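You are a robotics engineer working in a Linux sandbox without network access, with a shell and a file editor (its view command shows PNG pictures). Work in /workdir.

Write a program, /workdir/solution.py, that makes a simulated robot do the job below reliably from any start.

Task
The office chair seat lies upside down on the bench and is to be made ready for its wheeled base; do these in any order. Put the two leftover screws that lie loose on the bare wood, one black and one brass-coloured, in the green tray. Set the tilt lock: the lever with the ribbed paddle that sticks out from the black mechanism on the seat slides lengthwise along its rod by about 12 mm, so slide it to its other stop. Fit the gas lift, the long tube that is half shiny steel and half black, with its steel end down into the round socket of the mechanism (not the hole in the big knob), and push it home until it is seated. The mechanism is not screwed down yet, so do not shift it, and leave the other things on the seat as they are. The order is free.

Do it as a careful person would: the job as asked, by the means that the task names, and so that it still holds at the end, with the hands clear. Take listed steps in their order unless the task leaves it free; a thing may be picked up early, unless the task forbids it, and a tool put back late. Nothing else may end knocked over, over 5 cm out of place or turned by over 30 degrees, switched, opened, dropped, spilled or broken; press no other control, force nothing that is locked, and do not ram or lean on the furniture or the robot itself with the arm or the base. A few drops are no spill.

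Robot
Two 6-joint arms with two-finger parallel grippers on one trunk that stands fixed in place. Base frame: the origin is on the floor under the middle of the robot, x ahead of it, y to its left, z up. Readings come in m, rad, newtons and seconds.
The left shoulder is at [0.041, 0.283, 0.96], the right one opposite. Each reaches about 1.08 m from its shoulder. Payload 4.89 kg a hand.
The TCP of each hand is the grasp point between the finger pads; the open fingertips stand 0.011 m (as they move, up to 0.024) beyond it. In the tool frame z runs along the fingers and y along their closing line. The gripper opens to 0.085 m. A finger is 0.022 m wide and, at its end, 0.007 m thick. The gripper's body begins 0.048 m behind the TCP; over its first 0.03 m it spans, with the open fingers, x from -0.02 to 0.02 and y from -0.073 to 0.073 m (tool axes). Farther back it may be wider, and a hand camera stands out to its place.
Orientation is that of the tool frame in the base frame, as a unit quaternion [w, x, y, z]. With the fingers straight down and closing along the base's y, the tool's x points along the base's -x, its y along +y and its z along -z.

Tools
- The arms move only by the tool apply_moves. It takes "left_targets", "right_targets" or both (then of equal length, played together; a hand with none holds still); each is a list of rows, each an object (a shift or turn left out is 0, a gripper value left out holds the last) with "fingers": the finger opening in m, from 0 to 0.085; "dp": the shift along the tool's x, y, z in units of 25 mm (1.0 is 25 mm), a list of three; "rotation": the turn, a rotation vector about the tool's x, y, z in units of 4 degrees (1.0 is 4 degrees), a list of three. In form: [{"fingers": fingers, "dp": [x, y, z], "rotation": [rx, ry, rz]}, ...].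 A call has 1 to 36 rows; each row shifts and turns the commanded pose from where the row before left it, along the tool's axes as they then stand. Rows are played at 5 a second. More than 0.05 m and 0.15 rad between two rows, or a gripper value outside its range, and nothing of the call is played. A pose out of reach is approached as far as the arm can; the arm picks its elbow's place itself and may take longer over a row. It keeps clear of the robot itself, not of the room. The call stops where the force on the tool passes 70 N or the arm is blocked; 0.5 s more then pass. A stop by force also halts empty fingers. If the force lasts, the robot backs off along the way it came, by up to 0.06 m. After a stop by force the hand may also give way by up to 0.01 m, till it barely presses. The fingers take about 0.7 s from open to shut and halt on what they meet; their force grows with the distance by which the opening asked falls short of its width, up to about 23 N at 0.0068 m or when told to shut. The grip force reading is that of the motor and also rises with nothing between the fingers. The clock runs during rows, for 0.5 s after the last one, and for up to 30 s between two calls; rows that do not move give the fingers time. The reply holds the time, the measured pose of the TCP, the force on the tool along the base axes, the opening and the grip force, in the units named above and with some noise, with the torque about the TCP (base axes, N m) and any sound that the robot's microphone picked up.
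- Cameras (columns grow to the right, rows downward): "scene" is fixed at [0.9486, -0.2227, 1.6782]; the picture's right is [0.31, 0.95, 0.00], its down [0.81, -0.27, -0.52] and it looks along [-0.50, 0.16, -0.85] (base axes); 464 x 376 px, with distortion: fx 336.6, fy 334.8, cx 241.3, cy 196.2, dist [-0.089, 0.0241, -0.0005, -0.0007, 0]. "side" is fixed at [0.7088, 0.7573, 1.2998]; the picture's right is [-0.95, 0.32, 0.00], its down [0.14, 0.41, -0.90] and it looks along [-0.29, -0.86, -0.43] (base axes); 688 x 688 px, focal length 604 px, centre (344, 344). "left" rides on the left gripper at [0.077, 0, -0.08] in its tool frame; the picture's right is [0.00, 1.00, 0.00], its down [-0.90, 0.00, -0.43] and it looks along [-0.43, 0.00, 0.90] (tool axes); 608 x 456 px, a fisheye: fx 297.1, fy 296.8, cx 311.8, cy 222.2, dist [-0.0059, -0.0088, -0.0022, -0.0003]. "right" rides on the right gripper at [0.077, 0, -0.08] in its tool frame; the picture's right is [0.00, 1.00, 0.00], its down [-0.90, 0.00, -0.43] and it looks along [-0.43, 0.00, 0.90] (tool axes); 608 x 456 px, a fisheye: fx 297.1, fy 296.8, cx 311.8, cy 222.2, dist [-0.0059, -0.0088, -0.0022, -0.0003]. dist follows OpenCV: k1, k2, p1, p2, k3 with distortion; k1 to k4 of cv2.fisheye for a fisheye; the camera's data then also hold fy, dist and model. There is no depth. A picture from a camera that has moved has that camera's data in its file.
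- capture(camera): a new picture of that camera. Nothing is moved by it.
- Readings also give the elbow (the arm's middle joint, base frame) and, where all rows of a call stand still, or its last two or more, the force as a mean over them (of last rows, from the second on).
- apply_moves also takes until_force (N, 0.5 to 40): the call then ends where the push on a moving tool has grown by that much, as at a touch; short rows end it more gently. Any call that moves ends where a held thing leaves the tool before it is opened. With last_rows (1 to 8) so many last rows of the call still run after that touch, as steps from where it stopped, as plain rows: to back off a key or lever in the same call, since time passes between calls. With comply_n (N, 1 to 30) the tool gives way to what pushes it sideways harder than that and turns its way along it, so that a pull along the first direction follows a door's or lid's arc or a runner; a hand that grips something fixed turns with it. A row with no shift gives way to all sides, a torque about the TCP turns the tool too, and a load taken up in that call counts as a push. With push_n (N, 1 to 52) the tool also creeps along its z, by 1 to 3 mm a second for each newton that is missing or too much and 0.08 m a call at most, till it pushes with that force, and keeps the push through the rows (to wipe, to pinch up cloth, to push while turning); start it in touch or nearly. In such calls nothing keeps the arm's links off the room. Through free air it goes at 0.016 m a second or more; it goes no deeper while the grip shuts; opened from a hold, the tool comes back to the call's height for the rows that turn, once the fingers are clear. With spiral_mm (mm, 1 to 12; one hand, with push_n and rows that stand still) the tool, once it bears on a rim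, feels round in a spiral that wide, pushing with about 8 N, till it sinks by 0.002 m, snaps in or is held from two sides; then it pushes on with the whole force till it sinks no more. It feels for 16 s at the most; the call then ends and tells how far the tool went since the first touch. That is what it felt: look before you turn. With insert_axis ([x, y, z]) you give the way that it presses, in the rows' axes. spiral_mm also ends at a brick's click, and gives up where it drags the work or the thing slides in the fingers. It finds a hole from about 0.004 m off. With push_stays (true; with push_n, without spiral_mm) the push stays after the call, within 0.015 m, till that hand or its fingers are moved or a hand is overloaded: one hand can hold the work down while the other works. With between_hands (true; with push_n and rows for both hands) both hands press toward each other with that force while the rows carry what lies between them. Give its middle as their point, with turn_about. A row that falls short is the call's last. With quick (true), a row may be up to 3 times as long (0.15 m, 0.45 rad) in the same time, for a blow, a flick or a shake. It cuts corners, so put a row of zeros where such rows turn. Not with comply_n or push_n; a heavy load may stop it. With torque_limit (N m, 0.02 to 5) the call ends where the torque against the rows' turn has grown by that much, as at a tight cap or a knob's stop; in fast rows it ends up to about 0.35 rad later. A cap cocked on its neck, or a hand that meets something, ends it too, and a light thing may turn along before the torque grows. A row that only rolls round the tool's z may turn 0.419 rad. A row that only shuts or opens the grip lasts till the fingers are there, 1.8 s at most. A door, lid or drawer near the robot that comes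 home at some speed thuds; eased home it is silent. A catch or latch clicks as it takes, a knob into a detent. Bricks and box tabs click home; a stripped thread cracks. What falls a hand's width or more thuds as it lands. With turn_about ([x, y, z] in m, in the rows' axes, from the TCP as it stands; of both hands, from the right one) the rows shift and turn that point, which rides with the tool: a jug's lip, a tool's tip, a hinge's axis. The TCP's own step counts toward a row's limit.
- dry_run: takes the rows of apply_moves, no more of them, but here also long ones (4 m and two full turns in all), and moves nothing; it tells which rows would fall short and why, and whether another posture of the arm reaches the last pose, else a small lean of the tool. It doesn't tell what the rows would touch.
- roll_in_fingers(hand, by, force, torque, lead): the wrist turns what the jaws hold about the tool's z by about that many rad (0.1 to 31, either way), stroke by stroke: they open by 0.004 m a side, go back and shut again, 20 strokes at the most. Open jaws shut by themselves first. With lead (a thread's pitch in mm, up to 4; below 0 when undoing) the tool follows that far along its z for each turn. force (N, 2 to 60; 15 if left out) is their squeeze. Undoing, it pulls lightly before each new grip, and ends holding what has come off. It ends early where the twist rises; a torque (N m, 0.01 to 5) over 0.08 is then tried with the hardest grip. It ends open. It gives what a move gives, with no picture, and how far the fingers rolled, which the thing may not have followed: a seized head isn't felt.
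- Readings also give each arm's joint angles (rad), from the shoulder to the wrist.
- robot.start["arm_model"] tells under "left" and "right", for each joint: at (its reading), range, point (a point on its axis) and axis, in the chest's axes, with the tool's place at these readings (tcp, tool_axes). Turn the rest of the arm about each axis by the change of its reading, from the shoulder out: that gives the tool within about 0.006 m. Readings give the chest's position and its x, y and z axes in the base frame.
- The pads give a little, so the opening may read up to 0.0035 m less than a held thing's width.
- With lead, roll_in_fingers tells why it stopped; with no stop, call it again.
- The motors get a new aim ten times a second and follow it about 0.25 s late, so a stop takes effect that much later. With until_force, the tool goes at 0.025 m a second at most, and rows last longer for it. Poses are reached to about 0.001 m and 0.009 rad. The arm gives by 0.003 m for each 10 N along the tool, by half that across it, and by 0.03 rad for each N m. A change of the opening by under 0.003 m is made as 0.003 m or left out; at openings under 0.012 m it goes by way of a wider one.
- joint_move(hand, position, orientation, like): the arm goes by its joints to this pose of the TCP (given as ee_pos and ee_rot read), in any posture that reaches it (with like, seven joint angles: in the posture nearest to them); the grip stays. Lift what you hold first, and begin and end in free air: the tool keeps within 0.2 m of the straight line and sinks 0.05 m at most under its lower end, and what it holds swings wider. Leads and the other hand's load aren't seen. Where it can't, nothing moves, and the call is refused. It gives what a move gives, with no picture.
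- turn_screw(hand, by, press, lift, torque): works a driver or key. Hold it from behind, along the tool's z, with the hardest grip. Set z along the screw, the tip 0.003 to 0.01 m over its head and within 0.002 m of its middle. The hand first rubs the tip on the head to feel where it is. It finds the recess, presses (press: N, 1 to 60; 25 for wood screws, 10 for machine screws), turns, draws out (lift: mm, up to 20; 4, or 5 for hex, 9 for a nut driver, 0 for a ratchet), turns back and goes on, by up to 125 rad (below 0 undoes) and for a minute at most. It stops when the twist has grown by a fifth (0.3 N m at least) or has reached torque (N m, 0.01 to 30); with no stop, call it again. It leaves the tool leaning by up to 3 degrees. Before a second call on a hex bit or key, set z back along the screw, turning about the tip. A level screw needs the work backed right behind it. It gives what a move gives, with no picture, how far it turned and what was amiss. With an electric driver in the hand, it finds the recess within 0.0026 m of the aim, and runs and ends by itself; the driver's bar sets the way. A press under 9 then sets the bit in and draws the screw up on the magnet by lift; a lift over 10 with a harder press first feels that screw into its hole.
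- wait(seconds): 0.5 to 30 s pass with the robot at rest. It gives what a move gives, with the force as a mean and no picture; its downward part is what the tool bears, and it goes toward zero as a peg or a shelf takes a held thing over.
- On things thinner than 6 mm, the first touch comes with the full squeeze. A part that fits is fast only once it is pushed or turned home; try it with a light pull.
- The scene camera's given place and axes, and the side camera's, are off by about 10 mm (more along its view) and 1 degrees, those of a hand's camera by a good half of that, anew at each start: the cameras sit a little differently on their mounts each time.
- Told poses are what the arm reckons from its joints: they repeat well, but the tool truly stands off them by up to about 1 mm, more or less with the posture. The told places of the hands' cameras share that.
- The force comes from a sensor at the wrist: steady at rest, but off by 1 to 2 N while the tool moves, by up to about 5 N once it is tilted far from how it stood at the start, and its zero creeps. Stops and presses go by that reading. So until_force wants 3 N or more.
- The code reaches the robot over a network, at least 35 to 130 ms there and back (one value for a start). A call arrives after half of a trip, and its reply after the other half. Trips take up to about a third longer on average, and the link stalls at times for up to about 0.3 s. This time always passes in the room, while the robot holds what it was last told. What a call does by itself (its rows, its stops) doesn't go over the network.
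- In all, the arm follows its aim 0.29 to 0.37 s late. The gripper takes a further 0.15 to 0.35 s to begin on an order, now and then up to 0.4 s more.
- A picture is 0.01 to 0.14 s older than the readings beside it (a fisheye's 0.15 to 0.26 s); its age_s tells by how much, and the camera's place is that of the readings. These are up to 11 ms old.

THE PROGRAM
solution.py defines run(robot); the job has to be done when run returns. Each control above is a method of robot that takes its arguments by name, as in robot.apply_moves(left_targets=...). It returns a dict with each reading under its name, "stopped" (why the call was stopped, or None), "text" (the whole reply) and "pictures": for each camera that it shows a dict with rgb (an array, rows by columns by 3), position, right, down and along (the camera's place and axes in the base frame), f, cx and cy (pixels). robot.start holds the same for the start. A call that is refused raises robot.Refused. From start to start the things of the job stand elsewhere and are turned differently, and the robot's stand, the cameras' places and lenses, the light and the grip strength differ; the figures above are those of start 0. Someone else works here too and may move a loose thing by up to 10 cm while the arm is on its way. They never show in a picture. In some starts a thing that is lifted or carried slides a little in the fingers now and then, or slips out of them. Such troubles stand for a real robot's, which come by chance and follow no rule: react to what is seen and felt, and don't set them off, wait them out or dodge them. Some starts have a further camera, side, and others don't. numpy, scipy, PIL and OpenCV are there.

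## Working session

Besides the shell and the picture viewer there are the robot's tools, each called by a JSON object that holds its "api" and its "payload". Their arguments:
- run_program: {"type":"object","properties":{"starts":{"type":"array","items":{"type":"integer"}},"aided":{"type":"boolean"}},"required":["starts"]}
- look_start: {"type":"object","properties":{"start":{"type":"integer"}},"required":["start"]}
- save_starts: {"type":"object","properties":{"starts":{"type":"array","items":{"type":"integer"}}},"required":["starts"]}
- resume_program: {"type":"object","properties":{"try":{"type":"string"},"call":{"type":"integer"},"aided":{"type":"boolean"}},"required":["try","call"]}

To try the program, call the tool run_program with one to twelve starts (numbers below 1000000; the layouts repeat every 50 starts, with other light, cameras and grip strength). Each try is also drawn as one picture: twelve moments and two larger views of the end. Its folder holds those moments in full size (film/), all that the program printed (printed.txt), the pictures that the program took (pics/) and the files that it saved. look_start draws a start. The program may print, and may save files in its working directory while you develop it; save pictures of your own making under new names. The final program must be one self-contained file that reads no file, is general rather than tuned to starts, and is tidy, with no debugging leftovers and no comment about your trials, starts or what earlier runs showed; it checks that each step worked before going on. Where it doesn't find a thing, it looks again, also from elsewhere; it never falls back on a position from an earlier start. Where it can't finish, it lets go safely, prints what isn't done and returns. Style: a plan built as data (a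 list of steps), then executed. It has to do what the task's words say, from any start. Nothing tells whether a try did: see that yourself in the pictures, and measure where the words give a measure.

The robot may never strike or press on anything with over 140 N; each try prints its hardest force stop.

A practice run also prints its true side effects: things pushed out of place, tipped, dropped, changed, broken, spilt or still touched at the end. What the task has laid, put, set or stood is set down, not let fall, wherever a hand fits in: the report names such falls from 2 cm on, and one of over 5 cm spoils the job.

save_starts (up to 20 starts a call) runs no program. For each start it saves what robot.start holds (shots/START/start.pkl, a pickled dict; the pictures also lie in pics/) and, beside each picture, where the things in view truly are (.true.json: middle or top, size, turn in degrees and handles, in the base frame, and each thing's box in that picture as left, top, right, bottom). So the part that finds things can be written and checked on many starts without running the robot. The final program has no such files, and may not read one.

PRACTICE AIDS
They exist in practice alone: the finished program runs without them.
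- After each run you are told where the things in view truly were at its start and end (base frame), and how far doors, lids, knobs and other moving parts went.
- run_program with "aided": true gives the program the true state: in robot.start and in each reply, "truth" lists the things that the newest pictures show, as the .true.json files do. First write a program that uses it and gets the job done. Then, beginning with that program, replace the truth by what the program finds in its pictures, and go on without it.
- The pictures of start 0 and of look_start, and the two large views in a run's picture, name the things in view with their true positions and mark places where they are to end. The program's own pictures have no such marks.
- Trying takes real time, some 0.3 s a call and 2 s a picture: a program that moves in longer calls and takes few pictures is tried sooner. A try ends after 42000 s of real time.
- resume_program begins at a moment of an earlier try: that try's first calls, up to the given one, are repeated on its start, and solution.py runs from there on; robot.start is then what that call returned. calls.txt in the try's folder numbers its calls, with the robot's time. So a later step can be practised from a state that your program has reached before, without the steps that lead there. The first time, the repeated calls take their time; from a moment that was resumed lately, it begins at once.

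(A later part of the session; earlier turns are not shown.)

{"api": "run_program", "payload": {"starts": [12,13,14,15,16,17,18,19,20,21,22,23]}}

```text
start 12: the program ran to its end; ended at 288 s after 145 calls; force stops 0; side effects: none; picture: runs/027_start12/film.png
truly, at the start (base frame, m): extra long blackened cross-head screw middle [0.415, 0.015, 0.754], turned -90.0 degrees; green parts tray middle [0.345, -0.11, 0.762], turned -90.0 degrees; brass-coloured cross-head screw middle [0.438, 0.159, 0.764], turned -88.0 degrees; tilt housing middle [0.782, -0.003, 0.856], turned to -0.0 degrees (shut 0.0, open 14.0); cross-head screw middle [0.708, 0.19, 0.815], turned -90.0 degrees; tilt tension knob middle [0.74, 0.003, 0.911], turned to 360.0 degrees (shut 0.0, open 1080.0); cross-head screw middle [0.615, -0.215, 0.815], turned -90.0 degrees; scrap of clear wrapping film middle [0.566, -0.175, 0.83], its own corners [[0.546, -0.138, 0.825], [0.536, -0.207, 0.825], [0.585, -0.209, 0.825], [0.594, -0.151, 0.825]], 87% lying open; long cross-head screw middle [0.656, 0.042, 0.829], turned -37.0 degrees; left front armrest thread middle [0.575, 0.2, 0.79], slid to -0.0 (shut 0.0, open 0.0); cross-head screw middle [0.759, 0.113, 0.829], turned 62.0 degrees; height lever middle [0.824, -0.215, 0.87], turned to -0.0 degrees (shut 0.0, open 25.0); cross-head screw middle [0.654, 0.019, 0.829], turned -62.0 degrees; cross-head screw middle [0.754, 0.092, 0.829], turned 18.0 degrees; cross-head screw middle [0.749, -0.224, 0.815], turned -90.0 degrees; cross-head screw middle [0.665, 0.013, 0.829], turned -78.0 degrees
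truly, at the end (base frame, m): extra long blackened cross-head screw middle [0.344, -0.092, 0.758], turned -92.0 degrees; green parts tray middle [0.345, -0.11, 0.762], turned -90.0 degrees; brass-coloured cross-head screw middle [0.353, -0.132, 0.759], turned -87.0 degrees; tilt lock slide of the height lever middle [0.843, 0.052, 0.861], slid to 0.012 (shut 0.0, open 0.012); tilt housing middle [0.782, -0.003, 0.856], turned to -0.0 degrees (shut 0.0, open 14.0); cross-head screw middle [0.524, 0.624, 0.758], turned 174.0 degrees; cross-head screw middle [0.513, 0.65, 0.758], turned -82.0 degrees; cross-head screw middle [0.551, 0.627, 0.758], turned -54.0 degrees; red screw tray middle [0.53, 0.66, 0.762], turned -90.0 degrees; cross-head screw middle [0.518, 0.674, 0.758], turned -126.0 degrees; cross-head screw middle [0.542, 0.668, 0.758], turned 140.0 degrees; cross-head screw middle [0.513, 0.692, 0.758], turned -114.0 degrees; driver bit middle [0.64, 0.662, 0.77], turned to 0.0 degrees (shut 0.0, open 360.0); screw-in key middle [0.64, 0.732, 0.791], slid to -0.0 (shut 0.0, open 0.003); screw-out key middle [0.64, 0.758, 0.791], slid to -0.0 (shut 0.0, open 0.003); cross-head screw middle [0.615, -0.215, 0.815], turned -90.0 degrees
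truly, parts that move: tilt housing turns from 0 (shut) to 14 (open) degrees: -0 at the start, -0 to -0 on the way, -0 at the end; tilt tension knob turns from 0 (shut) to 1080 (open) degrees: 360 at the start, 360 to 360 on the way, 360 at the end; left front armrest thread slides from 0 (shut) to 0 (open) mm: -0 at the start, -0 to -0 on the way, -0 at the end; height lever turns from 0 (shut) to 25 (open) degrees: -0 at the start, -0 to -0 on the way, -0 at the end; gas lift sleeve turns from 0 (shut) to 360 (open) degrees: 0 at the start, -0.2 to 0 on the way, -0.1 at the end; sliding end of the gas lift slides from 0 (shut) to 85 (open) mm: 0.5 at the start, 0.3 to 1 on the way, 1 at the end; right rear armrest thread slides from 0 (shut) to 0 (open) mm: -0 at the start, -0 to -0 on the way, -0 at the end; gas lift release pin slides from 0 (shut) to 7 (open) mm: -0 at the start, -0 to -0 on the way, -0 at the end
all done

start 13: the program ran to its end; ended at 264 s after 137 calls; force stops 0; side effects: none; picture: runs/027_start13/film.png
truly, at the start (base frame, m): extra long blackened cross-head screw middle [0.415, -0.035, 0.754], turned -90.0 degrees; green parts tray middle [0.265, -0.199, 0.762], turned 6.0 degrees; brass-coloured cross-head screw middle [0.222, 0.094, 0.764], turned 0.0 degrees; tilt housing middle [0.782, -0.053, 0.856], turned to -0.0 degrees (shut 0.0, open 14.0); long cross-head screw middle [0.656, -0.008, 0.829], turned -37.0 degrees; cross-head screw middle [0.708, 0.14, 0.815], turned -90.0 degrees; cross-head screw middle [0.654, -0.031, 0.829], turned -62.0 degrees; tilt tension knob middle [0.74, -0.047, 0.911], turned to 360.0 degrees (shut 0.0, open 1080.0); scrap of clear wrapping film middle [0.566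, -0.225, 0.83], its own corners [[0.546, -0.188, 0.825], [0.536, -0.257, 0.825], [0.585, -0.259, 0.825], [0.594, -0.201, 0.825]], 87% lying open; cross-head screw middle [0.665, -0.037, 0.829], turned -78.0 degrees; cross-head screw middle [0.615, -0.265, 0.815], turned -90.0 degrees; washer middle [0.669, -0.049, 0.826], turned -90.0 degrees; cross-head screw middle [0.759, 0.063, 0.829], turned 62.0 degrees; gas lift middle [0.485, 0.266, 0.775], turned 90.0 degrees; cross-head screw middle [0.754, 0.042, 0.829], turned 18.0 degrees; gas lift sleeve middle [0.629, 0.266, 0.775], turned to 0.0 degrees (shut 0.0, open 360.0)
truly, at the end (base frame, m): extra long blackened cross-head screw middle [0.284, -0.197, 0.758], turned -62.0 degrees; green parts tray middle [0.265, -0.199, 0.762], turned 6.0 degrees; brass-coloured cross-head screw middle [0.246, -0.196, 0.758], turned -27.0 degrees; tilt lock slide of the height lever middle [0.843, 0.002, 0.861], slid to 0.012 (shut 0.0, open 0.012); tilt housing middle [0.782, -0.053, 0.856], turned to -0.0 degrees (shut 0.0, open 14.0); cross-head screw middle [0.524, 0.574, 0.758], turned 174.0 degrees; cross-head screw middle [0.513, 0.6, 0.758], turned -82.0 degrees; cross-head screw middle [0.551, 0.577, 0.758], turned -54.0 degrees; cross-head screw middle [0.518, 0.624, 0.758], turned -126.0 degrees; red screw tray middle [0.53, 0.61, 0.762], turned -90.0 degrees; cross-head screw middle [0.542, 0.618, 0.758], turned 140.0 degrees; cross-head screw middle [0.513, 0.642, 0.758], turned -114.0 degrees; driver bit middle [0.64, 0.612, 0.77], turned to 0.0 degrees (shut 0.0, open 360.0); screw-in key middle [0.64, 0.682, 0.791], slid to -0.0 (shut 0.0, open 0.003); screw-out key middle [0.64, 0.708, 0.791], slid to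 -0.0 (shut 0.0, open 0.003); cross-head screw middle [0.615, -0.265, 0.815], turned -90.0 degrees
truly, parts that move: tilt housing turns from 0 (shut) to 14 (open) degrees: -0 at the start, -0 to -0 on the way, -0 at the end; tilt tension knob turns from 0 (shut) to 1080 (open) degrees: 360 at the start, 360 to 360 on the way, 360 at the end; gas lift sleeve turns from 0 (shut) to 360 (open) degrees: 0 at the start, 0 to 0.1 on the way, -0 at the end; sliding end of the gas lift slides from 0 (shut) to 85 (open) mm: 0.5 at the start, 0.4 to 1 on the way, 0.9 at the end; left front armrest thread slides from 0 (shut) to 0 (open) mm: -0 at the start, -0 to -0 on the way, -0 at the end; height lever turns from 0 (shut) to 25 (open) degrees: -0 at the start, -0 to -0 on the way, -0 at the end; right rear armrest thread slides from 0 (shut) to 0 (open) mm: -0 at the start, -0 to -0 on the way, -0 at the end; rear right plate thread slides from 0 (shut) to 0 (open) mm: -0 at the start, -0 to -0 on the way, -0 at the end
all done

start 14: the program ran to its end; ended at 253 s after 133 calls; force stops 0; side effects: none; picture: runs/027_start14/film.png
truly, at the start (base frame, m): extra long blackened cross-head screw middle [0.465, 0.015, 0.754], turned -90.0 degrees; green parts tray middle [0.403, -0.106, 0.762], turned -113.0 degrees; brass-coloured cross-head screw middle [0.509, -0.071, 0.764], turned 140.0 degrees; tilt housing middle [0.832, -0.003, 0.856], turned to -0.0 degrees (shut 0.0, open 14.0); long cross-head screw middle [0.706, 0.042, 0.829], turned -37.0 degrees; tilt tension knob middle [0.79, 0.003, 0.911], turned to 360.0 degrees (shut 0.0, open 1080.0); cross-head screw middle [0.704, 0.019, 0.829], turned -62.0 degrees; cross-head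 screw middle [0.758, 0.19, 0.815], turned -90.0 degrees; cross-head screw middle [0.715, 0.013, 0.829], turned -78.0 degrees; scrap of clear wrapping film middle [0.616, -0.175, 0.83], its own corners [[0.596, -0.138, 0.825], [0.586, -0.207, 0.825], [0.635, -0.209, 0.825], [0.644, -0.151, 0.825]], 87% lying open; washer middle [0.719, 0.001, 0.826], turned -90.0 degrees; cross-head screw middle [0.809, 0.113, 0.829], turned 62.0 degrees; cross-head screw middle [0.804, 0.092, 0.829], turned 18.0 degrees; cross-head screw middle [0.665, -0.215, 0.815], turned -90.0 degrees; cross-head screw middle [0.823, 0.09, 0.829], turned -11.0 degrees; black screwdriver middle [0.693, -0.12, 0.838], turned -147.0 degrees
truly, at the end (base frame, m): extra long blackened cross-head screw middle [0.411, -0.088, 0.758], turned -93.0 degrees; green parts tray middle [0.403, -0.106, 0.762], turned -113.0 degrees; brass-coloured cross-head screw middle [0.392, -0.118, 0.758], turned -133.0 degrees; tilt lock slide of the height lever middle [0.892, 0.051, 0.861], slid to 0.012 (shut 0.0, open 0.012); tilt housing middle [0.831, -0.004, 0.856], turned to -0.0 degrees (shut 0.0, open 14.0); cross-head screw middle [0.574, 0.624, 0.758], turned 174.0 degrees; cross-head screw middle [0.563, 0.65, 0.758], turned -82.0 degrees; cross-head screw middle [0.601, 0.627, 0.758], turned -54.0 degrees; cross-head screw middle [0.568, 0.674, 0.758], turned -126.0 degrees; red screw tray middle [0.58, 0.66, 0.762], turned -90.0 degrees; cross-head screw middle [0.592, 0.668, 0.758], turned 140.0 degrees; cross-head screw middle [0.563, 0.692, 0.758], turned -114.0 degrees; driver bit middle [0.69, 0.662, 0.77], turned to 0.0 degrees (shut 0.0, open 360.0); screw-in key middle [0.69, 0.732, 0.791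], slid to -0.0 (shut 0.0, open 0.003); screw-out key middle [0.69, 0.758, 0.791], slid to -0.0 (shut 0.0, open 0.003); washer middle [0.563, 0.806, 0.755], turned -90.0 degrees
truly, parts that move: tilt housing turns from 0 (shut) to 14 (open) degrees: -0 at the start, -0 to -0 on the way, -0 at the end; tilt tension knob turns from 0 (shut) to 1080 (open) degrees: 360 at the start, 360 to 360 on the way, 360 at the end; gas lift sleeve turns from 0 (shut) to 360 (open) degrees: 0 at the start, 0 to 0.2 on the way, 0.2 at the end; height lever turns from 0 (shut) to 25 (open) degrees: -0 at the start, -0 to -0 on the way, -0 at the end; left front armrest thread slides from 0 (shut) to 0 (open) mm: -0 at the start, -0 to -0 on the way, -0 at the end; gas lift release pin slides from 0 (shut) to 7 (open) mm: -0 at the start, -0 to -0 on the way, -0 at the end; right bench drawer slides from 0 (shut) to 330 (open) mm: 0 at the start, 0 to 0 on the way, 0 at the end; front left plate thread slides from 0 (shut) to 0 (open) mm: -0 at the start, -0 to -0 on the way, -0 at the end
all done

start 15: the program ran to its end; ended at 276 s after 140 calls; force stops 0; side effects: none; picture: runs/027_start15/film.png
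truly, at the start (base frame, m): extra long blackened cross-head screw middle [0.515, -0.035, 0.754], turned -90.0 degrees; green parts tray middle [0.383, -0.037, 0.762], turned -149.0 degrees; brass-coloured cross-head screw middle [0.506, 0.157, 0.764], turned -7.0 degrees; tilt housing middle [0.882, -0.053, 0.856], turned to -0.0 degrees (shut 0.0, open 14.0); scrap of clear wrapping film middle [0.666, -0.225, 0.83], its own corners [[0.646, -0.188, 0.825], [0.636, -0.256, 0.825], [0.685, -0.259, 0.825], [0.694, -0.2, 0.825]], 87% lying open; cross-head screw middle [0.715, -0.265, 0.815], turned -90.0 degrees; black screwdriver middle [0.743, -0.17, 0.838], turned -147.0 degrees; gas lift middle [0.585, 0.266, 0.775], turned 90.0 degrees; gas lift release pin middle [0.436, 0.266, 0.775], slid to -0.0 (shut 0.0, open 0.007); cross-head screw middle [0.849, -0.274, 0.815], turned -90.0 degrees; gas lift sleeve middle [0.729, 0.266, 0.775], turned to 0.0 degrees (shut 0.0, open 360.0); long cross-head screw middle [0.756, -0.008, 0.829], turned -37.0 degrees; cross-head screw middle [0.808, 0.14, 0.815], turned -90.0 degrees; washer middle [0.769, -0.049, 0.826], turned -90.0 degrees; cross-head screw middle [0.754, -0.031, 0.829], turned -62.0 degrees; cross-head screw middle [0.765, -0.037, 0.829], turned -77.0 degrees
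truly, at the end (base frame, m): extra long blackened cross-head screw middle [0.401, -0.027, 0.758], turned -95.0 degrees; green parts tray middle [0.383, -0.037, 0.762], turned -149.0 degrees; brass-coloured cross-head screw middle [0.369, -0.045, 0.758], turned -33.0 degrees; tilt lock slide of the height lever middle [0.943, 0.002, 0.861], slid to 0.012 (shut 0.0, open 0.012); tilt housing middle [0.882, -0.052, 0.856], turned to -0.0 degrees (shut 0.0, open 14.0); cross-head screw middle [0.623, 0.575, 0.758], turned 174.0 degrees; cross-head screw middle [0.613, 0.6, 0.758], turned -82.0 degrees; cross-head screw middle [0.618, 0.624, 0.758], turned -126.0 degrees; red screw tray middle [0.63, 0.61, 0.762], turned -90.0 degrees; cross-head screw middle [0.613, 0.642, 0.758], turned -114.0 degrees; cross-head screw middle [0.651, 0.577, 0.758], turned -54.0 degrees; cross-head screw middle [0.642, 0.619, 0.758], turned 140.0 degrees; washer middle [0.613, 0.756, 0.755], turned -90.0 degrees; driver bit middle [0.74, 0.613, 0.77], turned to 0.0 degrees (shut 0.0, open 360.0); washer middle [0.635, 0.751, 0.755], turned -90.0 degrees; screw-in key middle [0.74, 0.682, 0.791], slid to -0.0 (shut 0.0, open 0.003)
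truly, parts that move: tilt housing turns from 0 (shut) to 14 (open) degrees: -0 at the start, -0 to -0 on the way, -0 at the end; gas lift release pin slides from 0 (shut) to 7 (open) mm: -0 at the start, -0 to -0 on the way, -0 at the end; gas lift sleeve turns from 0 (shut) to 360 (open) degrees: 0 at the start, 0 to 0.3 on the way, 0.3 at the end; tilt tension knob turns from 0 (shut) to 1080 (open) degrees: 360 at the start, 360 to 360 on the way, 360 at the end; sliding end of the gas lift slides from 0 (shut) to 85 (open) mm: 0.5 at the start, 0.2 to 1 on the way, 1 at the end; height lever turns from 0 (shut) to 25 (open) degrees: -0 at the start, -0 to -0 on the way, -0 at the end; left front armrest thread slides from 0 (shut) to 0 (open) mm: -0 at the start, -0 to -0 on the way, -0 at the end; right bench drawer slides from 0 (shut) to 330 (open) mm: 0 at the start, 0 to 0 on the way, 0 at the end
all done

start 16: the program ran to its end; ended at 274 s after 139 calls; force stops 0; side effects: none; picture: runs/027_start16/film.png
truly, at the start (base frame, m): extra long blackened cross-head screw middle [0.465, -0.035, 0.754], turned -90.0 degrees; green parts tray middle [0.358, -0.239, 0.762], turned 38.0 degrees; brass-coloured cross-head screw middle [0.526, -0.166, 0.764], turned -177.0 degrees; tilt housing middle [0.832, -0.053, 0.856], turned to -0.0 degrees (shut 0.0, open 14.0); cross-head screw middle [0.758, 0.14, 0.815], turned -90.0 degrees; long cross-head screw middle [0.706, -0.008, 0.829], turned -37.0 degrees; tilt tension knob middle [0.79, -0.046, 0.911], turned to 360.0 degrees (shut 0.0, open 1080.0); scrap of clear wrapping film middle [0.616, -0.225, 0.83], its own corners [[0.596, -0.188, 0.825], [0.586, -0.256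, 0.825], [0.635, -0.259, 0.825], [0.644, -0.2, 0.825]], 87% lying open; cross-head screw middle [0.704, -0.031, 0.829], turned -62.0 degrees; cross-head screw middle [0.715, -0.037, 0.829], turned -77.0 degrees; cross-head screw middle [0.809, 0.063, 0.829], turned 62.0 degrees; gas lift middle [0.535, 0.266, 0.775], turned 90.0 degrees; gas lift sleeve middle [0.679, 0.266, 0.775], turned to 0.0 degrees (shut 0.0, open 360.0); cross-head screw middle [0.665, -0.265, 0.815], turned -90.0 degrees; cross-head screw middle [0.804, 0.042, 0.829], turned 18.0 degrees; washer middle [0.719, -0.049, 0.826], turned -90.0 degrees
truly, at the end (base frame, m): extra long blackened cross-head screw middle [0.374, -0.226, 0.758], turned -92.0 degrees; green parts tray middle [0.358, -0.239, 0.762], turned 38.0 degrees; brass-coloured cross-head screw middle [0.348, -0.249, 0.758], turned -85.0 degrees; tilt lock slide of the height lever middle [0.893, 0.002, 0.861], slid to 0.012 (shut 0.0, open 0.012); tilt housing middle [0.832, -0.052, 0.856], turned to -0.0 degrees (shut 0.0, open 14.0); cross-head screw middle [0.573, 0.575, 0.758], turned 174.0 degrees; cross-head screw middle [0.563, 0.6, 0.758], turned -82.0 degrees; cross-head screw middle [0.568, 0.624, 0.758], turned -126.0 degrees; red screw tray middle [0.58, 0.61, 0.762], turned -90.0 degrees; cross-head screw middle [0.601, 0.577, 0.758], turned -54.0 degrees; cross-head screw middle [0.563, 0.642, 0.758], turned -114.0 degrees; cross-head screw middle [0.592, 0.619, 0.758], turned 140.0 degrees; driver bit middle [0.69, 0.613, 0.77], turned to 0.0 degrees (shut 0.0, open 360.0); screw-in key middle [0.69, 0.682, 0.791], slid to -0.0 (shut 0.0, open 0.003); washer middle [0.563, 0.756, 0.755], turned -90.0 degrees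; screw-out key middle [0.69, 0.708, 0.791], slid to -0.0 (shut 0.0, open 0.003)
truly, parts that move: tilt housing turns from 0 (shut) to 14 (open) degrees: -0 at the start, -0 to -0 on the way, -0 at the end; tilt tension knob turns from 0 (shut) to 1080 (open) degrees: 360 at the start, 360 to 360 on the way, 360 at the end; gas lift sleeve turns from 0 (shut) to 360 (open) degrees: 0 at the start, -0.2 to 0 on the way, -0.1 at the end; left front armrest thread slides from 0 (shut) to 0 (open) mm: -0 at the start, -0 to -0 on the way, -0 at the end; height lever turns from 0 (shut) to 25 (open) degrees: -0 at the start, -0 to -0 on the way, -0 at the end; gas lift release pin slides from 0 (shut) to 7 (open) mm: -0 at the start, -0 to -0 on the way, -0 at the end; right bench drawer slides from 0 (shut) to 330 (open) mm: 0 at the start, 0 to 0 on the way, 0 at the end; tilt lock slide of the height lever slides from 0 (shut) to 12 (open) mm: 0 at the start, 0 to 12 on the way, 12 at the end
all done

start 17: the program ran to its end; ended at 271 s after 144 calls; force stops 0; side effects: none; picture: runs/027_start17/film.png
truly, at the start (base frame, m): extra long blackened cross-head screw middle [0.465, 0.015, 0.754], turned -90.0 degrees; green parts tray middle [0.328, 0.074, 0.762], turned 105.0 degrees; brass-coloured cross-head screw middle [0.45, 0.113, 0.764], turned -67.0 degrees; tilt housing middle [0.832, -0.003, 0.856], turned to -0.0 degrees (shut 0.0, open 14.0); scrap of clear wrapping film middle [0.616, -0.175, 0.83], its own corners [[0.596, -0.138, 0.825], [0.586, -0.207, 0.825], [0.635, -0.209, 0.825], [0.644, -0.151, 0.825]], 87% lying open; cross-head screw middle [0.665, -0.215, 0.815], turned -90.0 degrees; gas lift middle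 [0.535, 0.316, 0.775], turned 90.0 degrees; long cross-head screw middle [0.706, 0.042, 0.829], turned -37.0 degrees; cross-head screw middle [0.758, 0.19, 0.815], turned -90.0 degrees; cross-head screw middle [0.704, 0.019, 0.829], turned -62.0 degrees; black screwdriver middle [0.693, -0.12, 0.838], turned -147.0 degrees; gas lift sleeve middle [0.679, 0.316, 0.775], turned to 0.0 degrees (shut 0.0, open 360.0); tilt tension knob middle [0.79, 0.003, 0.911], turned to 360.0 degrees (shut 0.0, open 1080.0); cross-head screw middle [0.715, 0.013, 0.829], turned -78.0 degrees; washer middle [0.719, 0.001, 0.826], turned -90.0 degrees; cross-head screw middle [0.799, -0.224, 0.815], turned -90.0 degrees
truly, at the end (base frame, m): extra long blackened cross-head screw middle [0.324, 0.092, 0.758], turned -93.0 degrees; green parts tray middle [0.328, 0.074, 0.762], turned 105.0 degrees; brass-coloured cross-head screw middle [0.339, 0.059, 0.759], turned -71.0 degrees; tilt housing middle [0.831, -0.003, 0.856], turned to -0.0 degrees (shut 0.0, open 14.0); cross-head screw middle [0.574, 0.624, 0.758], turned 174.0 degrees; cross-head screw middle [0.563, 0.65, 0.758], turned -82.0 degrees; cross-head screw middle [0.601, 0.627, 0.758], turned -54.0 degrees; cross-head screw middle [0.568, 0.674, 0.758], turned -126.0 degrees; red screw tray middle [0.58, 0.66, 0.762], turned -90.0 degrees; cross-head screw middle [0.592, 0.668, 0.758], turned 140.0 degrees; cross-head screw middle [0.563, 0.692, 0.758], turned -114.0 degrees; driver bit middle [0.69, 0.662, 0.77], turned to 0.0 degrees (shut 0.0, open 360.0); screw-in key middle [0.69, 0.732, 0.791], slid to -0.0 (shut 0.0, open 0.003); screw-out key middle [0.69, 0.758, 0.791], slid to -0.0 (shut 0.0, open 0.003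); washer middle [0.563, 0.806, 0.755], turned -90.0 degrees
truly, parts that move: tilt housing turns from 0 (shut) to 14 (open) degrees: -0 at the start, -0 to -0 on the way, -0 at the end; gas lift sleeve turns from 0 (shut) to 360 (open) degrees: 0 at the start, 0 to 0.1 on the way, 0 at the end; tilt tension knob turns from 0 (shut) to 1080 (open) degrees: 360 at the start, 360 to 360 on the way, 360 at the end; sliding end of the gas lift slides from 0 (shut) to 85 (open) mm: 0.5 at the start, 0.2 to 1 on the way, 1 at the end; height lever turns from 0 (shut) to 25 (open) degrees: -0 at the start, -0 to -0 on the way, -0 at the end; left front armrest thread slides from 0 (shut) to 0 (open) mm: -0 at the start, -0 to -0 on the way, -0 at the end; front right plate thread slides from 0 (shut) to 0 (open) mm: -0 at the start, -0 to -0 on the way, -0 at the end; gas lift release pin slides from 0 (shut) to 7 (open) mm: -0 at the start, -0 to -0 on the way, -0 at the end
all done

start 18: the program ran to its end; ended at 405 s after 194 calls; force stops 0; side effects: gas lift on the floor; picture: runs/027_start18/film.png
truly, at the start (base frame, m): extra long blackened cross-head screw middle [0.465, -0.035, 0.754], turned -90.0 degrees; green parts tray middle [0.326, -0.022, 0.762], turned 141.0 degrees; brass-coloured cross-head screw middle [0.488, 0.135, 0.764], turned 29.0 degrees; tilt housing middle [0.832, -0.053, 0.856], turned to -0.0 degrees (shut 0.0, open 14.0); scrap of clear wrapping film middle [0.616, -0.225, 0.83], its own corners [[0.596, -0.188, 0.825], [0.586, -0.257, 0.825], [0.635, -0.259, 0.825], [0.644, -0.201, 0.825]], 87% lying open; gas lift middle [0.535, 0.266, 0.775], turned 90.0 degrees; cross-head screw middle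 [0.665, -0.265, 0.815], turned -90.0 degrees; cross-head screw middle [0.758, 0.14, 0.815], turned -90.0 degrees; gas lift sleeve middle [0.679, 0.266, 0.775], turned to 0.0 degrees (shut 0.0, open 360.0); gas lift release pin middle [0.386, 0.266, 0.775], slid to -0.0 (shut 0.0, open 0.007); black screwdriver middle [0.693, -0.17, 0.838], turned -147.0 degrees; long cross-head screw middle [0.706, -0.008, 0.829], turned -37.0 degrees; cross-head screw middle [0.704, -0.031, 0.829], turned -62.0 degrees; sliding end of the gas lift middle [0.73, 0.266, 0.775], slid to 0.0005 (shut 0.0, open 0.085); cross-head screw middle [0.715, -0.037, 0.829], turned -78.0 degrees; tilt tension knob middle [0.79, -0.047, 0.911], turned to 360.0 degrees (shut 0.0, open 1080.0)
truly, at the end (base frame, m): extra long blackened cross-head screw middle [0.309, -0.011, 0.758], turned -108.0 degrees; green parts tray middle [0.326, -0.022, 0.762], turned 141.0 degrees; brass-coloured cross-head screw middle [0.349, -0.038, 0.758], turned 33.0 degrees; tilt housing middle [0.832, -0.053, 0.856], turned to -0.0 degrees (shut 0.0, open 14.0); cross-head screw middle [0.574, 0.574, 0.758], turned 174.0 degrees; cross-head screw middle [0.563, 0.6, 0.758], turned -82.0 degrees; cross-head screw middle [0.568, 0.624, 0.758], turned -126.0 degrees; red screw tray middle [0.58, 0.61, 0.762], turned -90.0 degrees; cross-head screw middle [0.601, 0.577, 0.758], turned -54.0 degrees; cross-head screw middle [0.563, 0.642, 0.758], turned -114.0 degrees; cross-head screw middle [0.592, 0.618, 0.758], turned 140.0 degrees; driver bit middle [0.69, 0.612, 0.77], turned to 0.0 degrees (shut 0.0, open 360.0); screw-in key middle [0.69, 0.682, 0.791], slid to -0.0 (shut 0.0, open 0.003); washer middle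 [0.563, 0.756, 0.755], turned -90.0 degrees; screw-out key middle [0.69, 0.708, 0.791], slid to -0.0 (shut 0.0, open 0.003); scrap of clear wrapping film middle [0.616, -0.225, 0.83], its own corners [[0.596, -0.188, 0.825], [0.586, -0.256, 0.825], [0.635, -0.259, 0.825], [0.644, -0.201, 0.825]], 87% lying open
truly, parts that move: tilt housing turns from 0 (shut) to 14 (open) degrees: -0 at the start, -0 to -0 on the way, -0 at the end; gas lift sleeve turns from 0 (shut) to 360 (open) degrees: 0 at the start, 0 to 0 on the way, -0 at the end; gas lift release pin slides from 0 (shut) to 7 (open) mm: -0 at the start, -0 to -0 on the way, -0 at the end; sliding end of the gas lift slides from 0 (shut) to 85 (open) mm: 0.5 at the start, 0.5 to 0.5 on the way, 0.5 at the end; tilt tension knob turns from 0 (shut) to 1080 (open) degrees: 360 at the start, 360 to 360 on the way, 360 at the end; left front armrest thread slides from 0 (shut) to 0 (open) mm: -0 at the start, -0 to -0 on the way, -0 at the end; height lever turns from 0 (shut) to 25 (open) degrees: -0 at the start, -0 to -0 on the way, -0 at the end; tilt lock slide of the height lever slides from 0 (shut) to 12 (open) mm: 0 at the start, 0 to 0 on the way, 0 at the end
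stand the gas lift in the socket: the left hand did not get to [0.612 0.265 0.876] (stopped in row 7 (left hand): the held thing left the tool; the commanded pose is now the measured one)
stand the gas lift in the socket: the left hand did not get to [0.741 0.265 1.149] (stopped in row 24 (left hand): the held thing left the tool; the commanded pose is now the measured one)
stand the gas lift in the socket: the gas lift or the mechanism is not to be seen
stand the gas lift in the socket: the gas lift or the mechanism is not to be seen
stand the gas lift in the socket: the gas lift or the mechanism is not to be seen
stand the gas lift in the socket: the gas lift or the mechanism is not to be seen
stand the gas lift in the socket: the gas lift or the mechanism is not to be seen
not done: stand the gas lift in the socket; push the gas lift home; slide the tilt lock; let go of the gas lift

start 19: the program ran to its end; ended at 431 s after 212 calls; force stops 0; side effects: none; picture: runs/027_start19/film.png
truly, at the start (base frame, m): extra long blackened cross-head screw middle [0.415, -0.035, 0.754], turned -90.0 degrees; green parts tray middle [0.278, -0.198, 0.762], turned 166.0 degrees; brass-coloured cross-head screw middle [0.383, 0.229, 0.764], turned 103.0 degrees; tilt housing middle [0.782, -0.053, 0.856], turned to -0.0 degrees (shut 0.0, open 14.0); cross-head screw middle [0.708, 0.14, 0.815], turned -90.0 degrees; gas lift middle [0.485, 0.266, 0.775], turned 90.0 degrees; long cross-head screw middle [0.656, -0.008, 0.829], turned -37.0 degrees; gas lift sleeve middle [0.629, 0.266, 0.775], turned to 0.0 degrees (shut 0.0, open 360.0); cross-head screw middle [0.654, -0.031, 0.829], turned -62.0 degrees; tilt tension knob middle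 [0.74, -0.047, 0.911], turned to 360.0 degrees (shut 0.0, open 1080.0); cross-head screw middle [0.665, -0.037, 0.829], turned -78.0 degrees; cross-head screw middle [0.759, 0.063, 0.829], turned 62.0 degrees; sliding end of the gas lift middle [0.68, 0.266, 0.775], slid to 0.0005 (shut 0.0, open 0.085); cross-head screw middle [0.754, 0.042, 0.829], turned 18.0 degrees; washer middle [0.669, -0.049, 0.826], turned -90.0 degrees; cross-head screw middle [0.773, 0.04, 0.829], turned -11.0 degrees
truly, at the end (base frame, m): extra long blackened cross-head screw middle [0.259, -0.194, 0.758], turned 169.0 degrees; green parts tray middle [0.278, -0.198, 0.762], turned 166.0 degrees; brass-coloured cross-head screw middle [0.3, -0.194, 0.758], turned 153.0 degrees; tilt lock slide of the height lever middle [0.842, 0.003, 0.861], slid to 0.012 (shut 0.0, open 0.012); tilt housing middle [0.781, -0.052, 0.856], turned to -0.0 degrees (shut 0.0, open 14.0); cross-head screw middle [0.524, 0.574, 0.758], turned 174.0 degrees; cross-head screw middle [0.513, 0.6, 0.758], turned -82.0 degrees; cross-head screw middle [0.551, 0.577, 0.758], turned -54.0 degrees; cross-head screw middle [0.518, 0.624, 0.758], turned -126.0 degrees; red screw tray middle [0.53, 0.61, 0.762], turned -90.0 degrees; cross-head screw middle [0.542, 0.618, 0.758], turned 140.0 degrees; cross-head screw middle [0.513, 0.642, 0.758], turned -114.0 degrees; driver bit middle [0.64, 0.612, 0.77], turned to 0.0 degrees (shut 0.0, open 360.0); screw-in key middle [0.64, 0.682, 0.791], slid to -0.0 (shut 0.0, open 0.003); screw-out key middle [0.64, 0.708, 0.791], slid to -0.0 (shut 0.0, open 0.003); cross-head screw middle [0.615, -0.265, 0.815], turned -90.0 degrees
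truly, parts that move: tilt housing turns from 0 (shut) to 14 (open) degrees: -0 at the start, -0 to -0 on the way, -0 at the end; gas lift sleeve turns from 0 (shut) to 360 (open) degrees: 0 at the start, -0.2 to 0 on the way, -0.2 at the end; tilt tension knob turns from 0 (shut) to 1080 (open) degrees: 360 at the start, 360 to 360 on the way, 360 at the end; sliding end of the gas lift slides from 0 (shut) to 85 (open) mm: 0.5 at the start, 0.4 to 1 on the way, 0.9 at the end; left front armrest thread slides from 0 (shut) to 0 (open) mm: -0 at the start, -0 to -0 on the way, -0 at the end; height lever turns from 0 (shut) to 25 (open) degrees: -0 at the start, -0 to -0 on the way, -0 at the end; tilt lock slide of the height lever slides from 0 (shut) to 12 (open) mm: 0 at the start, 0 to 12 on the way, 12 at the end; right rear armrest thread slides from 0 (shut) to 0 (open) mm: -0 at the start, -0 to -0 on the way, -0 at the end
put the black screw in the tray: the right hand did not get to [ 0.26  -0.193  0.812] (stopped in row 11 (right hand): the held thing left the tool; the commanded pose is now the measured one)
put the black screw in the tray: the right hand did not get to [ 0.259 -0.193  0.812] (stopped in row 5 (right hand): the held thing left the tool; the commanded pose is now the measured one)
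all done

start 20: the program ran to its end; ended at 265 s after 136 calls; force stops 0; side effects: none; picture: runs/027_start20/film.png
truly, at the start (base frame, m): extra long blackened cross-head screw middle [0.465, -0.035, 0.754], turned -90.0 degrees; green parts tray middle [0.452, -0.184, 0.762], turned -6.0 degrees; brass-coloured cross-head screw middle [0.315, -0.102, 0.764], turned 148.0 degrees; tilt housing middle [0.832, -0.053, 0.856], turned to -0.0 degrees (shut 0.0, open 14.0); scrap of clear wrapping film middle [0.616, -0.225, 0.83], its own corners [[0.596, -0.188, 0.825], [0.586, -0.257, 0.825], [0.635, -0.259, 0.825], [0.644, -0.201, 0.825]], 87% lying open; cross-head screw middle [0.665, -0.265, 0.815], turned -90.0 degrees; long cross-head screw middle [0.706, -0.008, 0.829], turned -37.0 degrees; cross-head screw middle [0.799, -0.274, 0.815], turned -90.0 degrees; tilt tension knob middle [0.79, -0.047, 0.911], turned to 360.0 degrees (shut 0.0, open 1080.0); black screwdriver middle [0.693, -0.17, 0.838], turned -147.0 degrees; cross-head screw middle [0.704, -0.031, 0.829], turned -62.0 degrees; cross-head screw middle [0.715, -0.037, 0.829], turned -78.0 degrees; cross-head screw middle [0.758, 0.14, 0.815], turned -90.0 degrees; gas lift middle [0.535, 0.266, 0.775], turned 90.0 degrees; washer middle [0.719, -0.049, 0.826], turned -90.0 degrees; height lever middle [0.874, -0.265, 0.87], turned to -0.0 degrees (shut 0.0, open 25.0)
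truly, at the end (base frame, m): extra long blackened cross-head screw middle [0.431, -0.182, 0.758], turned -78.0 degrees; green parts tray middle [0.452, -0.184, 0.762], turned -6.0 degrees; brass-coloured cross-head screw middle [0.47, -0.178, 0.759], turned -113.0 degrees; tilt housing middle [0.832, -0.052, 0.856], turned to -0.0 degrees (shut 0.0, open 14.0); cross-head screw middle [0.574, 0.574, 0.758], turned 174.0 degrees; cross-head screw middle [0.563, 0.6, 0.758], turned -82.0 degrees; cross-head screw middle [0.568, 0.624, 0.758], turned -126.0 degrees; red screw tray middle [0.58, 0.61, 0.762], turned -90.0 degrees; cross-head screw middle [0.601, 0.577, 0.758], turned -54.0 degrees; cross-head screw middle [0.563, 0.642, 0.758], turned -114.0 degrees; cross-head screw middle [0.592, 0.618, 0.758], turned 140.0 degrees; driver bit middle [0.69, 0.612, 0.77], turned to 0.0 degrees (shut 0.0, open 360.0); screw-in key middle [0.69, 0.682, 0.791], slid to -0.0 (shut 0.0, open 0.003); washer middle [0.563, 0.756, 0.755], turned -90.0 degrees; screw-out key middle [0.69, 0.708, 0.791], slid to -0.0 (shut 0.0, open 0.003); washer middle [0.585, 0.751, 0.755], turned -90.0 degrees
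truly, parts that move: tilt housing turns from 0 (shut) to 14 (open) degrees: -0 at the start, -0 to -0 on the way, -0 at the end; tilt tension knob turns from 0 (shut) to 1080 (open) degrees: 360 at the start, 360 to 360 on the way, 360 at the end; height lever turns from 0 (shut) to 25 (open) degrees: -0 at the start, -0 to -0 on the way, -0 at the end; gas lift sleeve turns from 0 (shut) to 360 (open) degrees: 0 at the start, -0.1 to 0 on the way, -0 at the end; left front armrest thread slides from 0 (shut) to 0 (open) mm: -0 at the start, -0 to -0 on the way, -0 at the end; gas lift release pin slides from 0 (shut) to 7 (open) mm: -0 at the start, -0 to -0 on the way, -0 at the end; right bench drawer slides from 0 (shut) to 330 (open) mm: 0 at the start, 0 to 0 on the way, 0 at the end; tilt lock slide of the height lever slides from 0 (shut) to 12 (open) mm: 0 at the start, 0 to 0 on the way, 0 at the end
all done

start 21: the program ran to its end; ended at 266 s after 138 calls; force stops 0; side effects: none; picture: runs/027_start21/film.png
truly, at the start (base frame, m): extra long blackened cross-head screw middle [0.465, 0.015, 0.754], turned -90.0 degrees; green parts tray middle [0.469, -0.162, 0.762], turned -106.0 degrees; brass-coloured cross-head screw middle [0.356, 0.158, 0.764], turned 101.0 degrees; tilt housing middle [0.832, -0.003, 0.856], turned to -0.0 degrees (shut 0.0, open 14.0); cross-head screw middle [0.665, -0.215, 0.815], turned -90.0 degrees; scrap of clear wrapping film middle [0.616, -0.175, 0.83], its own corners [[0.596, -0.138, 0.825], [0.586, -0.207, 0.825], [0.635, -0.209, 0.825], [0.644, -0.151, 0.825]], 87% lying open; long cross-head screw middle [0.706, 0.042, 0.829], turned -37.0 degrees; cross-head screw middle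 [0.704, 0.019, 0.829], turned -62.0 degrees; gas lift middle [0.535, 0.316, 0.775], turned 90.0 degrees; cross-head screw middle [0.799, -0.224, 0.815], turned -90.0 degrees; tilt tension knob middle [0.79, 0.003, 0.911], turned to 360.0 degrees (shut 0.0, open 1080.0); cross-head screw middle [0.715, 0.013, 0.829], turned -78.0 degrees; cross-head screw middle [0.758, 0.19, 0.815], turned -90.0 degrees; height lever middle [0.874, -0.215, 0.87], turned to -0.0 degrees (shut 0.0, open 25.0); washer middle [0.719, 0.001, 0.826], turned -90.0 degrees; black screwdriver middle [0.693, -0.12, 0.838], turned -147.0 degrees
truly, at the end (base frame, m): extra long blackened cross-head screw middle [0.475, -0.144, 0.758], turned -78.0 degrees; green parts tray middle [0.469, -0.162, 0.762], turned -106.0 degrees; brass-coloured cross-head screw middle [0.457, -0.18, 0.759], turned 78.0 degrees; tilt lock slide of the height lever middle [0.893, 0.052, 0.861], slid to 0.012 (shut 0.0, open 0.012); tilt housing middle [0.832, -0.003, 0.856], turned to -0.0 degrees (shut 0.0, open 14.0); cross-head screw middle [0.574, 0.624, 0.758], turned 174.0 degrees; cross-head screw middle [0.563, 0.65, 0.758], turned -82.0 degrees; cross-head screw middle [0.601, 0.627, 0.758], turned -54.0 degrees; cross-head screw middle [0.568, 0.674, 0.758], turned -126.0 degrees; red screw tray middle [0.58, 0.66, 0.762], turned -90.0 degrees; cross-head screw middle [0.592, 0.668, 0.758], turned 140.0 degrees; cross-head screw middle [0.563, 0.692, 0.758], turned -114.0 degrees; driver bit middle [0.69, 0.662, 0.77], turned to 0.0 degrees (shut 0.0, open 360.0); screw-in key middle [0.69, 0.732, 0.791], slid to -0.0 (shut 0.0, open 0.003); screw-out key middle [0.69, 0.758, 0.791], slid to -0.0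 (shut 0.0, open 0.003); washer middle [0.563, 0.806, 0.755], turned -90.0 degrees
truly, parts that move: tilt housing turns from 0 (shut) to 14 (open) degrees: -0 at the start, -0 to -0 on the way, -0 at the end; tilt tension knob turns from 0 (shut) to 1080 (open) degrees: 360 at the start, 360 to 360 on the way, 360 at the end; height lever turns from 0 (shut) to 25 (open) degrees: -0 at the start, -0 to -0 on the way, -0 at the end; gas lift sleeve turns from 0 (shut) to 360 (open) degrees: 0 at the start, 0 to 0.1 on the way, 0.1 at the end; sliding end of the gas lift slides from 0 (shut) to 85 (open) mm: 0.5 at the start, 0.4 to 1 on the way, 1 at the end; left front armrest thread slides from 0 (shut) to 0 (open) mm: -0 at the start, -0 to -0 on the way, -0 at the end; gas lift release pin slides from 0 (shut) to 7 (open) mm: -0 at the start, -0 to -0 on the way, -0 at the end; right bench drawer slides from 0 (shut) to 330 (open) mm: 0 at the start, 0 to 0 on the way, 0 at the end
all done

start 22: the program ran to its end; ended at 280 s after 136 calls; force stops 0; side effects: none; picture: runs/027_start22/film.png
truly, at the start (base frame, m): extra long blackened cross-head screw middle [0.465, -0.035, 0.754], turned -90.0 degrees; green parts tray middle [0.326, -0.174, 0.762], turned 74.0 degrees; brass-coloured cross-head screw middle [0.389, 0.039, 0.764], turned -94.0 degrees; tilt housing middle [0.832, -0.053, 0.856], turned to -0.0 degrees (shut 0.0, open 14.0); left front armrest thread middle [0.625, 0.15, 0.79], slid to -0.0 (shut 0.0, open 0.0); cross-head screw middle [0.758, 0.14, 0.815], turned -90.0 degrees; gas lift sleeve middle [0.679, 0.266, 0.775], turned to 0.0 degrees (shut 0.0, open 360.0); gas lift middle [0.535, 0.266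, 0.775], turned 90.0 degrees; scrap of clear wrapping film middle [0.616, -0.225, 0.83], its own corners [[0.596, -0.188, 0.825], [0.586, -0.257, 0.825], [0.635, -0.259, 0.825], [0.644, -0.201, 0.825]], 87% lying open; sliding end of the gas lift middle [0.73, 0.266, 0.775], slid to 0.0005 (shut 0.0, open 0.085); long cross-head screw middle [0.706, -0.008, 0.829], turned -37.0 degrees; cross-head screw middle [0.665, -0.265, 0.815], turned -90.0 degrees; cross-head screw middle [0.809, 0.063, 0.829], turned 62.0 degrees; cross-head screw middle [0.704, -0.031, 0.829], turned -62.0 degrees; cross-head screw middle [0.804, 0.042, 0.829], turned 18.0 degrees; tilt tension knob middle [0.79, -0.047, 0.911], turned to 360.0 degrees (shut 0.0, open 1080.0)
truly, at the end (base frame, m): extra long blackened cross-head screw middle [0.332, -0.155, 0.758], turned -78.0 degrees; green parts tray middle [0.326, -0.174, 0.762], turned 74.0 degrees; brass-coloured cross-head screw middle [0.324, -0.196, 0.759], turned -105.0 degrees; tilt lock slide of the height lever middle [0.892, 0.002, 0.861], slid to 0.012 (shut 0.0, open 0.012); tilt housing middle [0.831, -0.053, 0.856], turned to -0.0 degrees (shut 0.0, open 14.0); cross-head screw middle [0.574, 0.574, 0.758], turned 174.0 degrees; cross-head screw middle [0.563, 0.6, 0.758], turned -82.0 degrees; cross-head screw middle [0.568, 0.624, 0.758], turned -126.0 degrees; red screw tray middle [0.58, 0.61, 0.762], turned -90.0 degrees; cross-head screw middle [0.601, 0.577, 0.758], turned -54.0 degrees; cross-head screw middle [0.563, 0.642, 0.758], turned -114.0 degrees; cross-head screw middle [0.592, 0.618, 0.758], turned 140.0 degrees; driver bit middle [0.69, 0.612, 0.77], turned to 0.0 degrees (shut 0.0, open 360.0);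 screw-in key middle [0.69, 0.682, 0.791], slid to -0.0 (shut 0.0, open 0.003); scrap of clear wrapping film middle [0.615, -0.225, 0.83], its own corners [[0.596, -0.188, 0.825], [0.585, -0.257, 0.825], [0.635, -0.259, 0.825], [0.644, -0.201, 0.825]], 87% lying open; washer middle [0.563, 0.756, 0.755], turned -90.0 degrees
truly, parts that move: tilt housing turns from 0 (shut) to 14 (open) degrees: -0 at the start, -0 to -0 on the way, -0 at the end; left front armrest thread slides from 0 (shut) to 0 (open) mm: -0 at the start, -0 to -0 on the way, -0 at the end; gas lift sleeve turns from 0 (shut) to 360 (open) degrees: 0 at the start, -0.1 to 0 on the way, -0 at the end; sliding end of the gas lift slides from 0 (shut) to 85 (open) mm: 0.5 at the start, 0.4 to 1 on the way, 1 at the end; tilt tension knob turns from 0 (shut) to 1080 (open) degrees: 360 at the start, 360 to 360 on the way, 360 at the end; height lever turns from 0 (shut) to 25 (open) degrees: -0 at the start, -0 to -0 on the way, -0 at the end; gas lift release pin slides from 0 (shut) to 7 (open) mm: -0 at the start, -0 to -0 on the way, -0 at the end; right bench drawer slides from 0 (shut) to 330 (open) mm: 0 at the start, 0 to 0 on the way, 0 at the end
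all done

start 23: the program ran to its end; ended at 269 s after 137 calls; force stops 0; side effects: none; picture: runs/027_start23/film.png
truly, at the start (base frame, m): extra long blackened cross-head screw middle [0.415, -0.035, 0.754], turned -90.0 degrees; green parts tray middle [0.268, -0.019, 0.762], turned -64.0 degrees; brass-coloured cross-head screw middle [0.436, 0.001, 0.764], turned -143.0 degrees; tilt housing middle [0.782, -0.053, 0.856], turned to -0.0 degrees (shut 0.0, open 14.0); left front armrest thread middle [0.575, 0.15, 0.79], slid to -0.0 (shut 0.0, open 0.0); cross-head screw middle [0.708, 0.14, 0.815], turned -90.0 degrees; scrap of clear wrapping film middle [0.566, -0.225, 0.83], its own corners [[0.546, -0.188, 0.825], [0.536, -0.257, 0.825], [0.585, -0.259, 0.825], [0.594, -0.201, 0.825]], 87% lying open; long cross-head screw middle [0.656, -0.008, 0.829], turned -37.0 degrees; gas lift sleeve middle [0.629, 0.266, 0.775], turned to 0.0 degrees (shut 0.0, open 360.0); tilt tension knob middle [0.74, -0.047, 0.911], turned to 360.0 degrees (shut 0.0, open 1080.0); black screwdriver middle [0.643, -0.17, 0.838], turned -147.0 degrees; gas lift middle [0.485, 0.266, 0.775], turned 90.0 degrees; cross-head screw middle [0.759, 0.063, 0.829], turned 62.0 degrees; cross-head screw middle [0.654, -0.031, 0.829], turned -62.0 degrees; cross-head screw middle [0.754, 0.042, 0.829], turned 18.0 degrees; sliding end of the gas lift middle [0.68, 0.266, 0.775], slid to 0.0005 (shut 0.0, open 0.085)
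truly, at the end (base frame, m): extra long blackened cross-head screw middle [0.258, -0.003, 0.758], turned -33.0 degrees; green parts tray middle [0.268, -0.019, 0.762], turned -64.0 degrees; brass-coloured cross-head screw middle [0.282, -0.036, 0.759], turned -88.0 degrees; tilt lock slide of the height lever middle [0.843, 0.002, 0.861], slid to 0.012 (shut 0.0, open 0.012); tilt housing middle [0.782, -0.053, 0.856], turned to -0.0 degrees (shut 0.0, open 14.0); cross-head screw middle [0.524, 0.574, 0.758], turned 174.0 degrees; cross-head screw middle [0.513, 0.6, 0.758], turned -82.0 degrees; cross-head screw middle [0.551, 0.577, 0.758], turned -54.0 degrees; cross-head screw middle [0.518, 0.624, 0.758], turned -126.0 degrees; red screw tray middle [0.53, 0.61, 0.762], turned -90.0 degrees; cross-head screw middle [0.542, 0.618, 0.758], turned 140.0 degrees; cross-head screw middle [0.513, 0.642, 0.758], turned -114.0 degrees; driver bit middle [0.64, 0.612, 0.77], turned to 0.0 degrees (shut 0.0, open 360.0); screw-in key middle [0.64, 0.682, 0.791], slid to -0.0 (shut 0.0, open 0.003); screw-out key middle [0.64, 0.708, 0.791], slid to -0.0 (shut 0.0, open 0.003); cross-head screw middle [0.615, -0.265, 0.815], turned -90.0 degrees
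truly, parts that move: tilt housing turns from 0 (shut) to 14 (open) degrees: -0 at the start, -0 to -0 on the way, -0 at the end; left front armrest thread slides from 0 (shut) to 0 (open) mm: -0 at the start, -0 to -0 on the way, -0 at the end; gas lift sleeve turns from 0 (shut) to 360 (open) degrees: 0 at the start, 0 to 0 on the way, -0 at the end; tilt tension knob turns from 0 (shut) to 1080 (open) degrees: 360 at the start, 360 to 360 on the way, 360 at the end; sliding end of the gas lift slides from 0 (shut) to 85 (open) mm: 0.5 at the start, 0.4 to 1.1 on the way, 1 at the end; height lever turns from 0 (shut) to 25 (open) degrees: -0 at the start, -0 to -0 on the way, -0 at the end; right rear armrest thread slides from 0 (shut) to 0 (open) mm: -0 at the start, -0 to -0 on the way, -0 at the end; tilt lock slide of the height lever slides from 0 (shut) to 12 (open) mm: 0 at the start, 0 to 12 on the way, 12 at the end
all done
```

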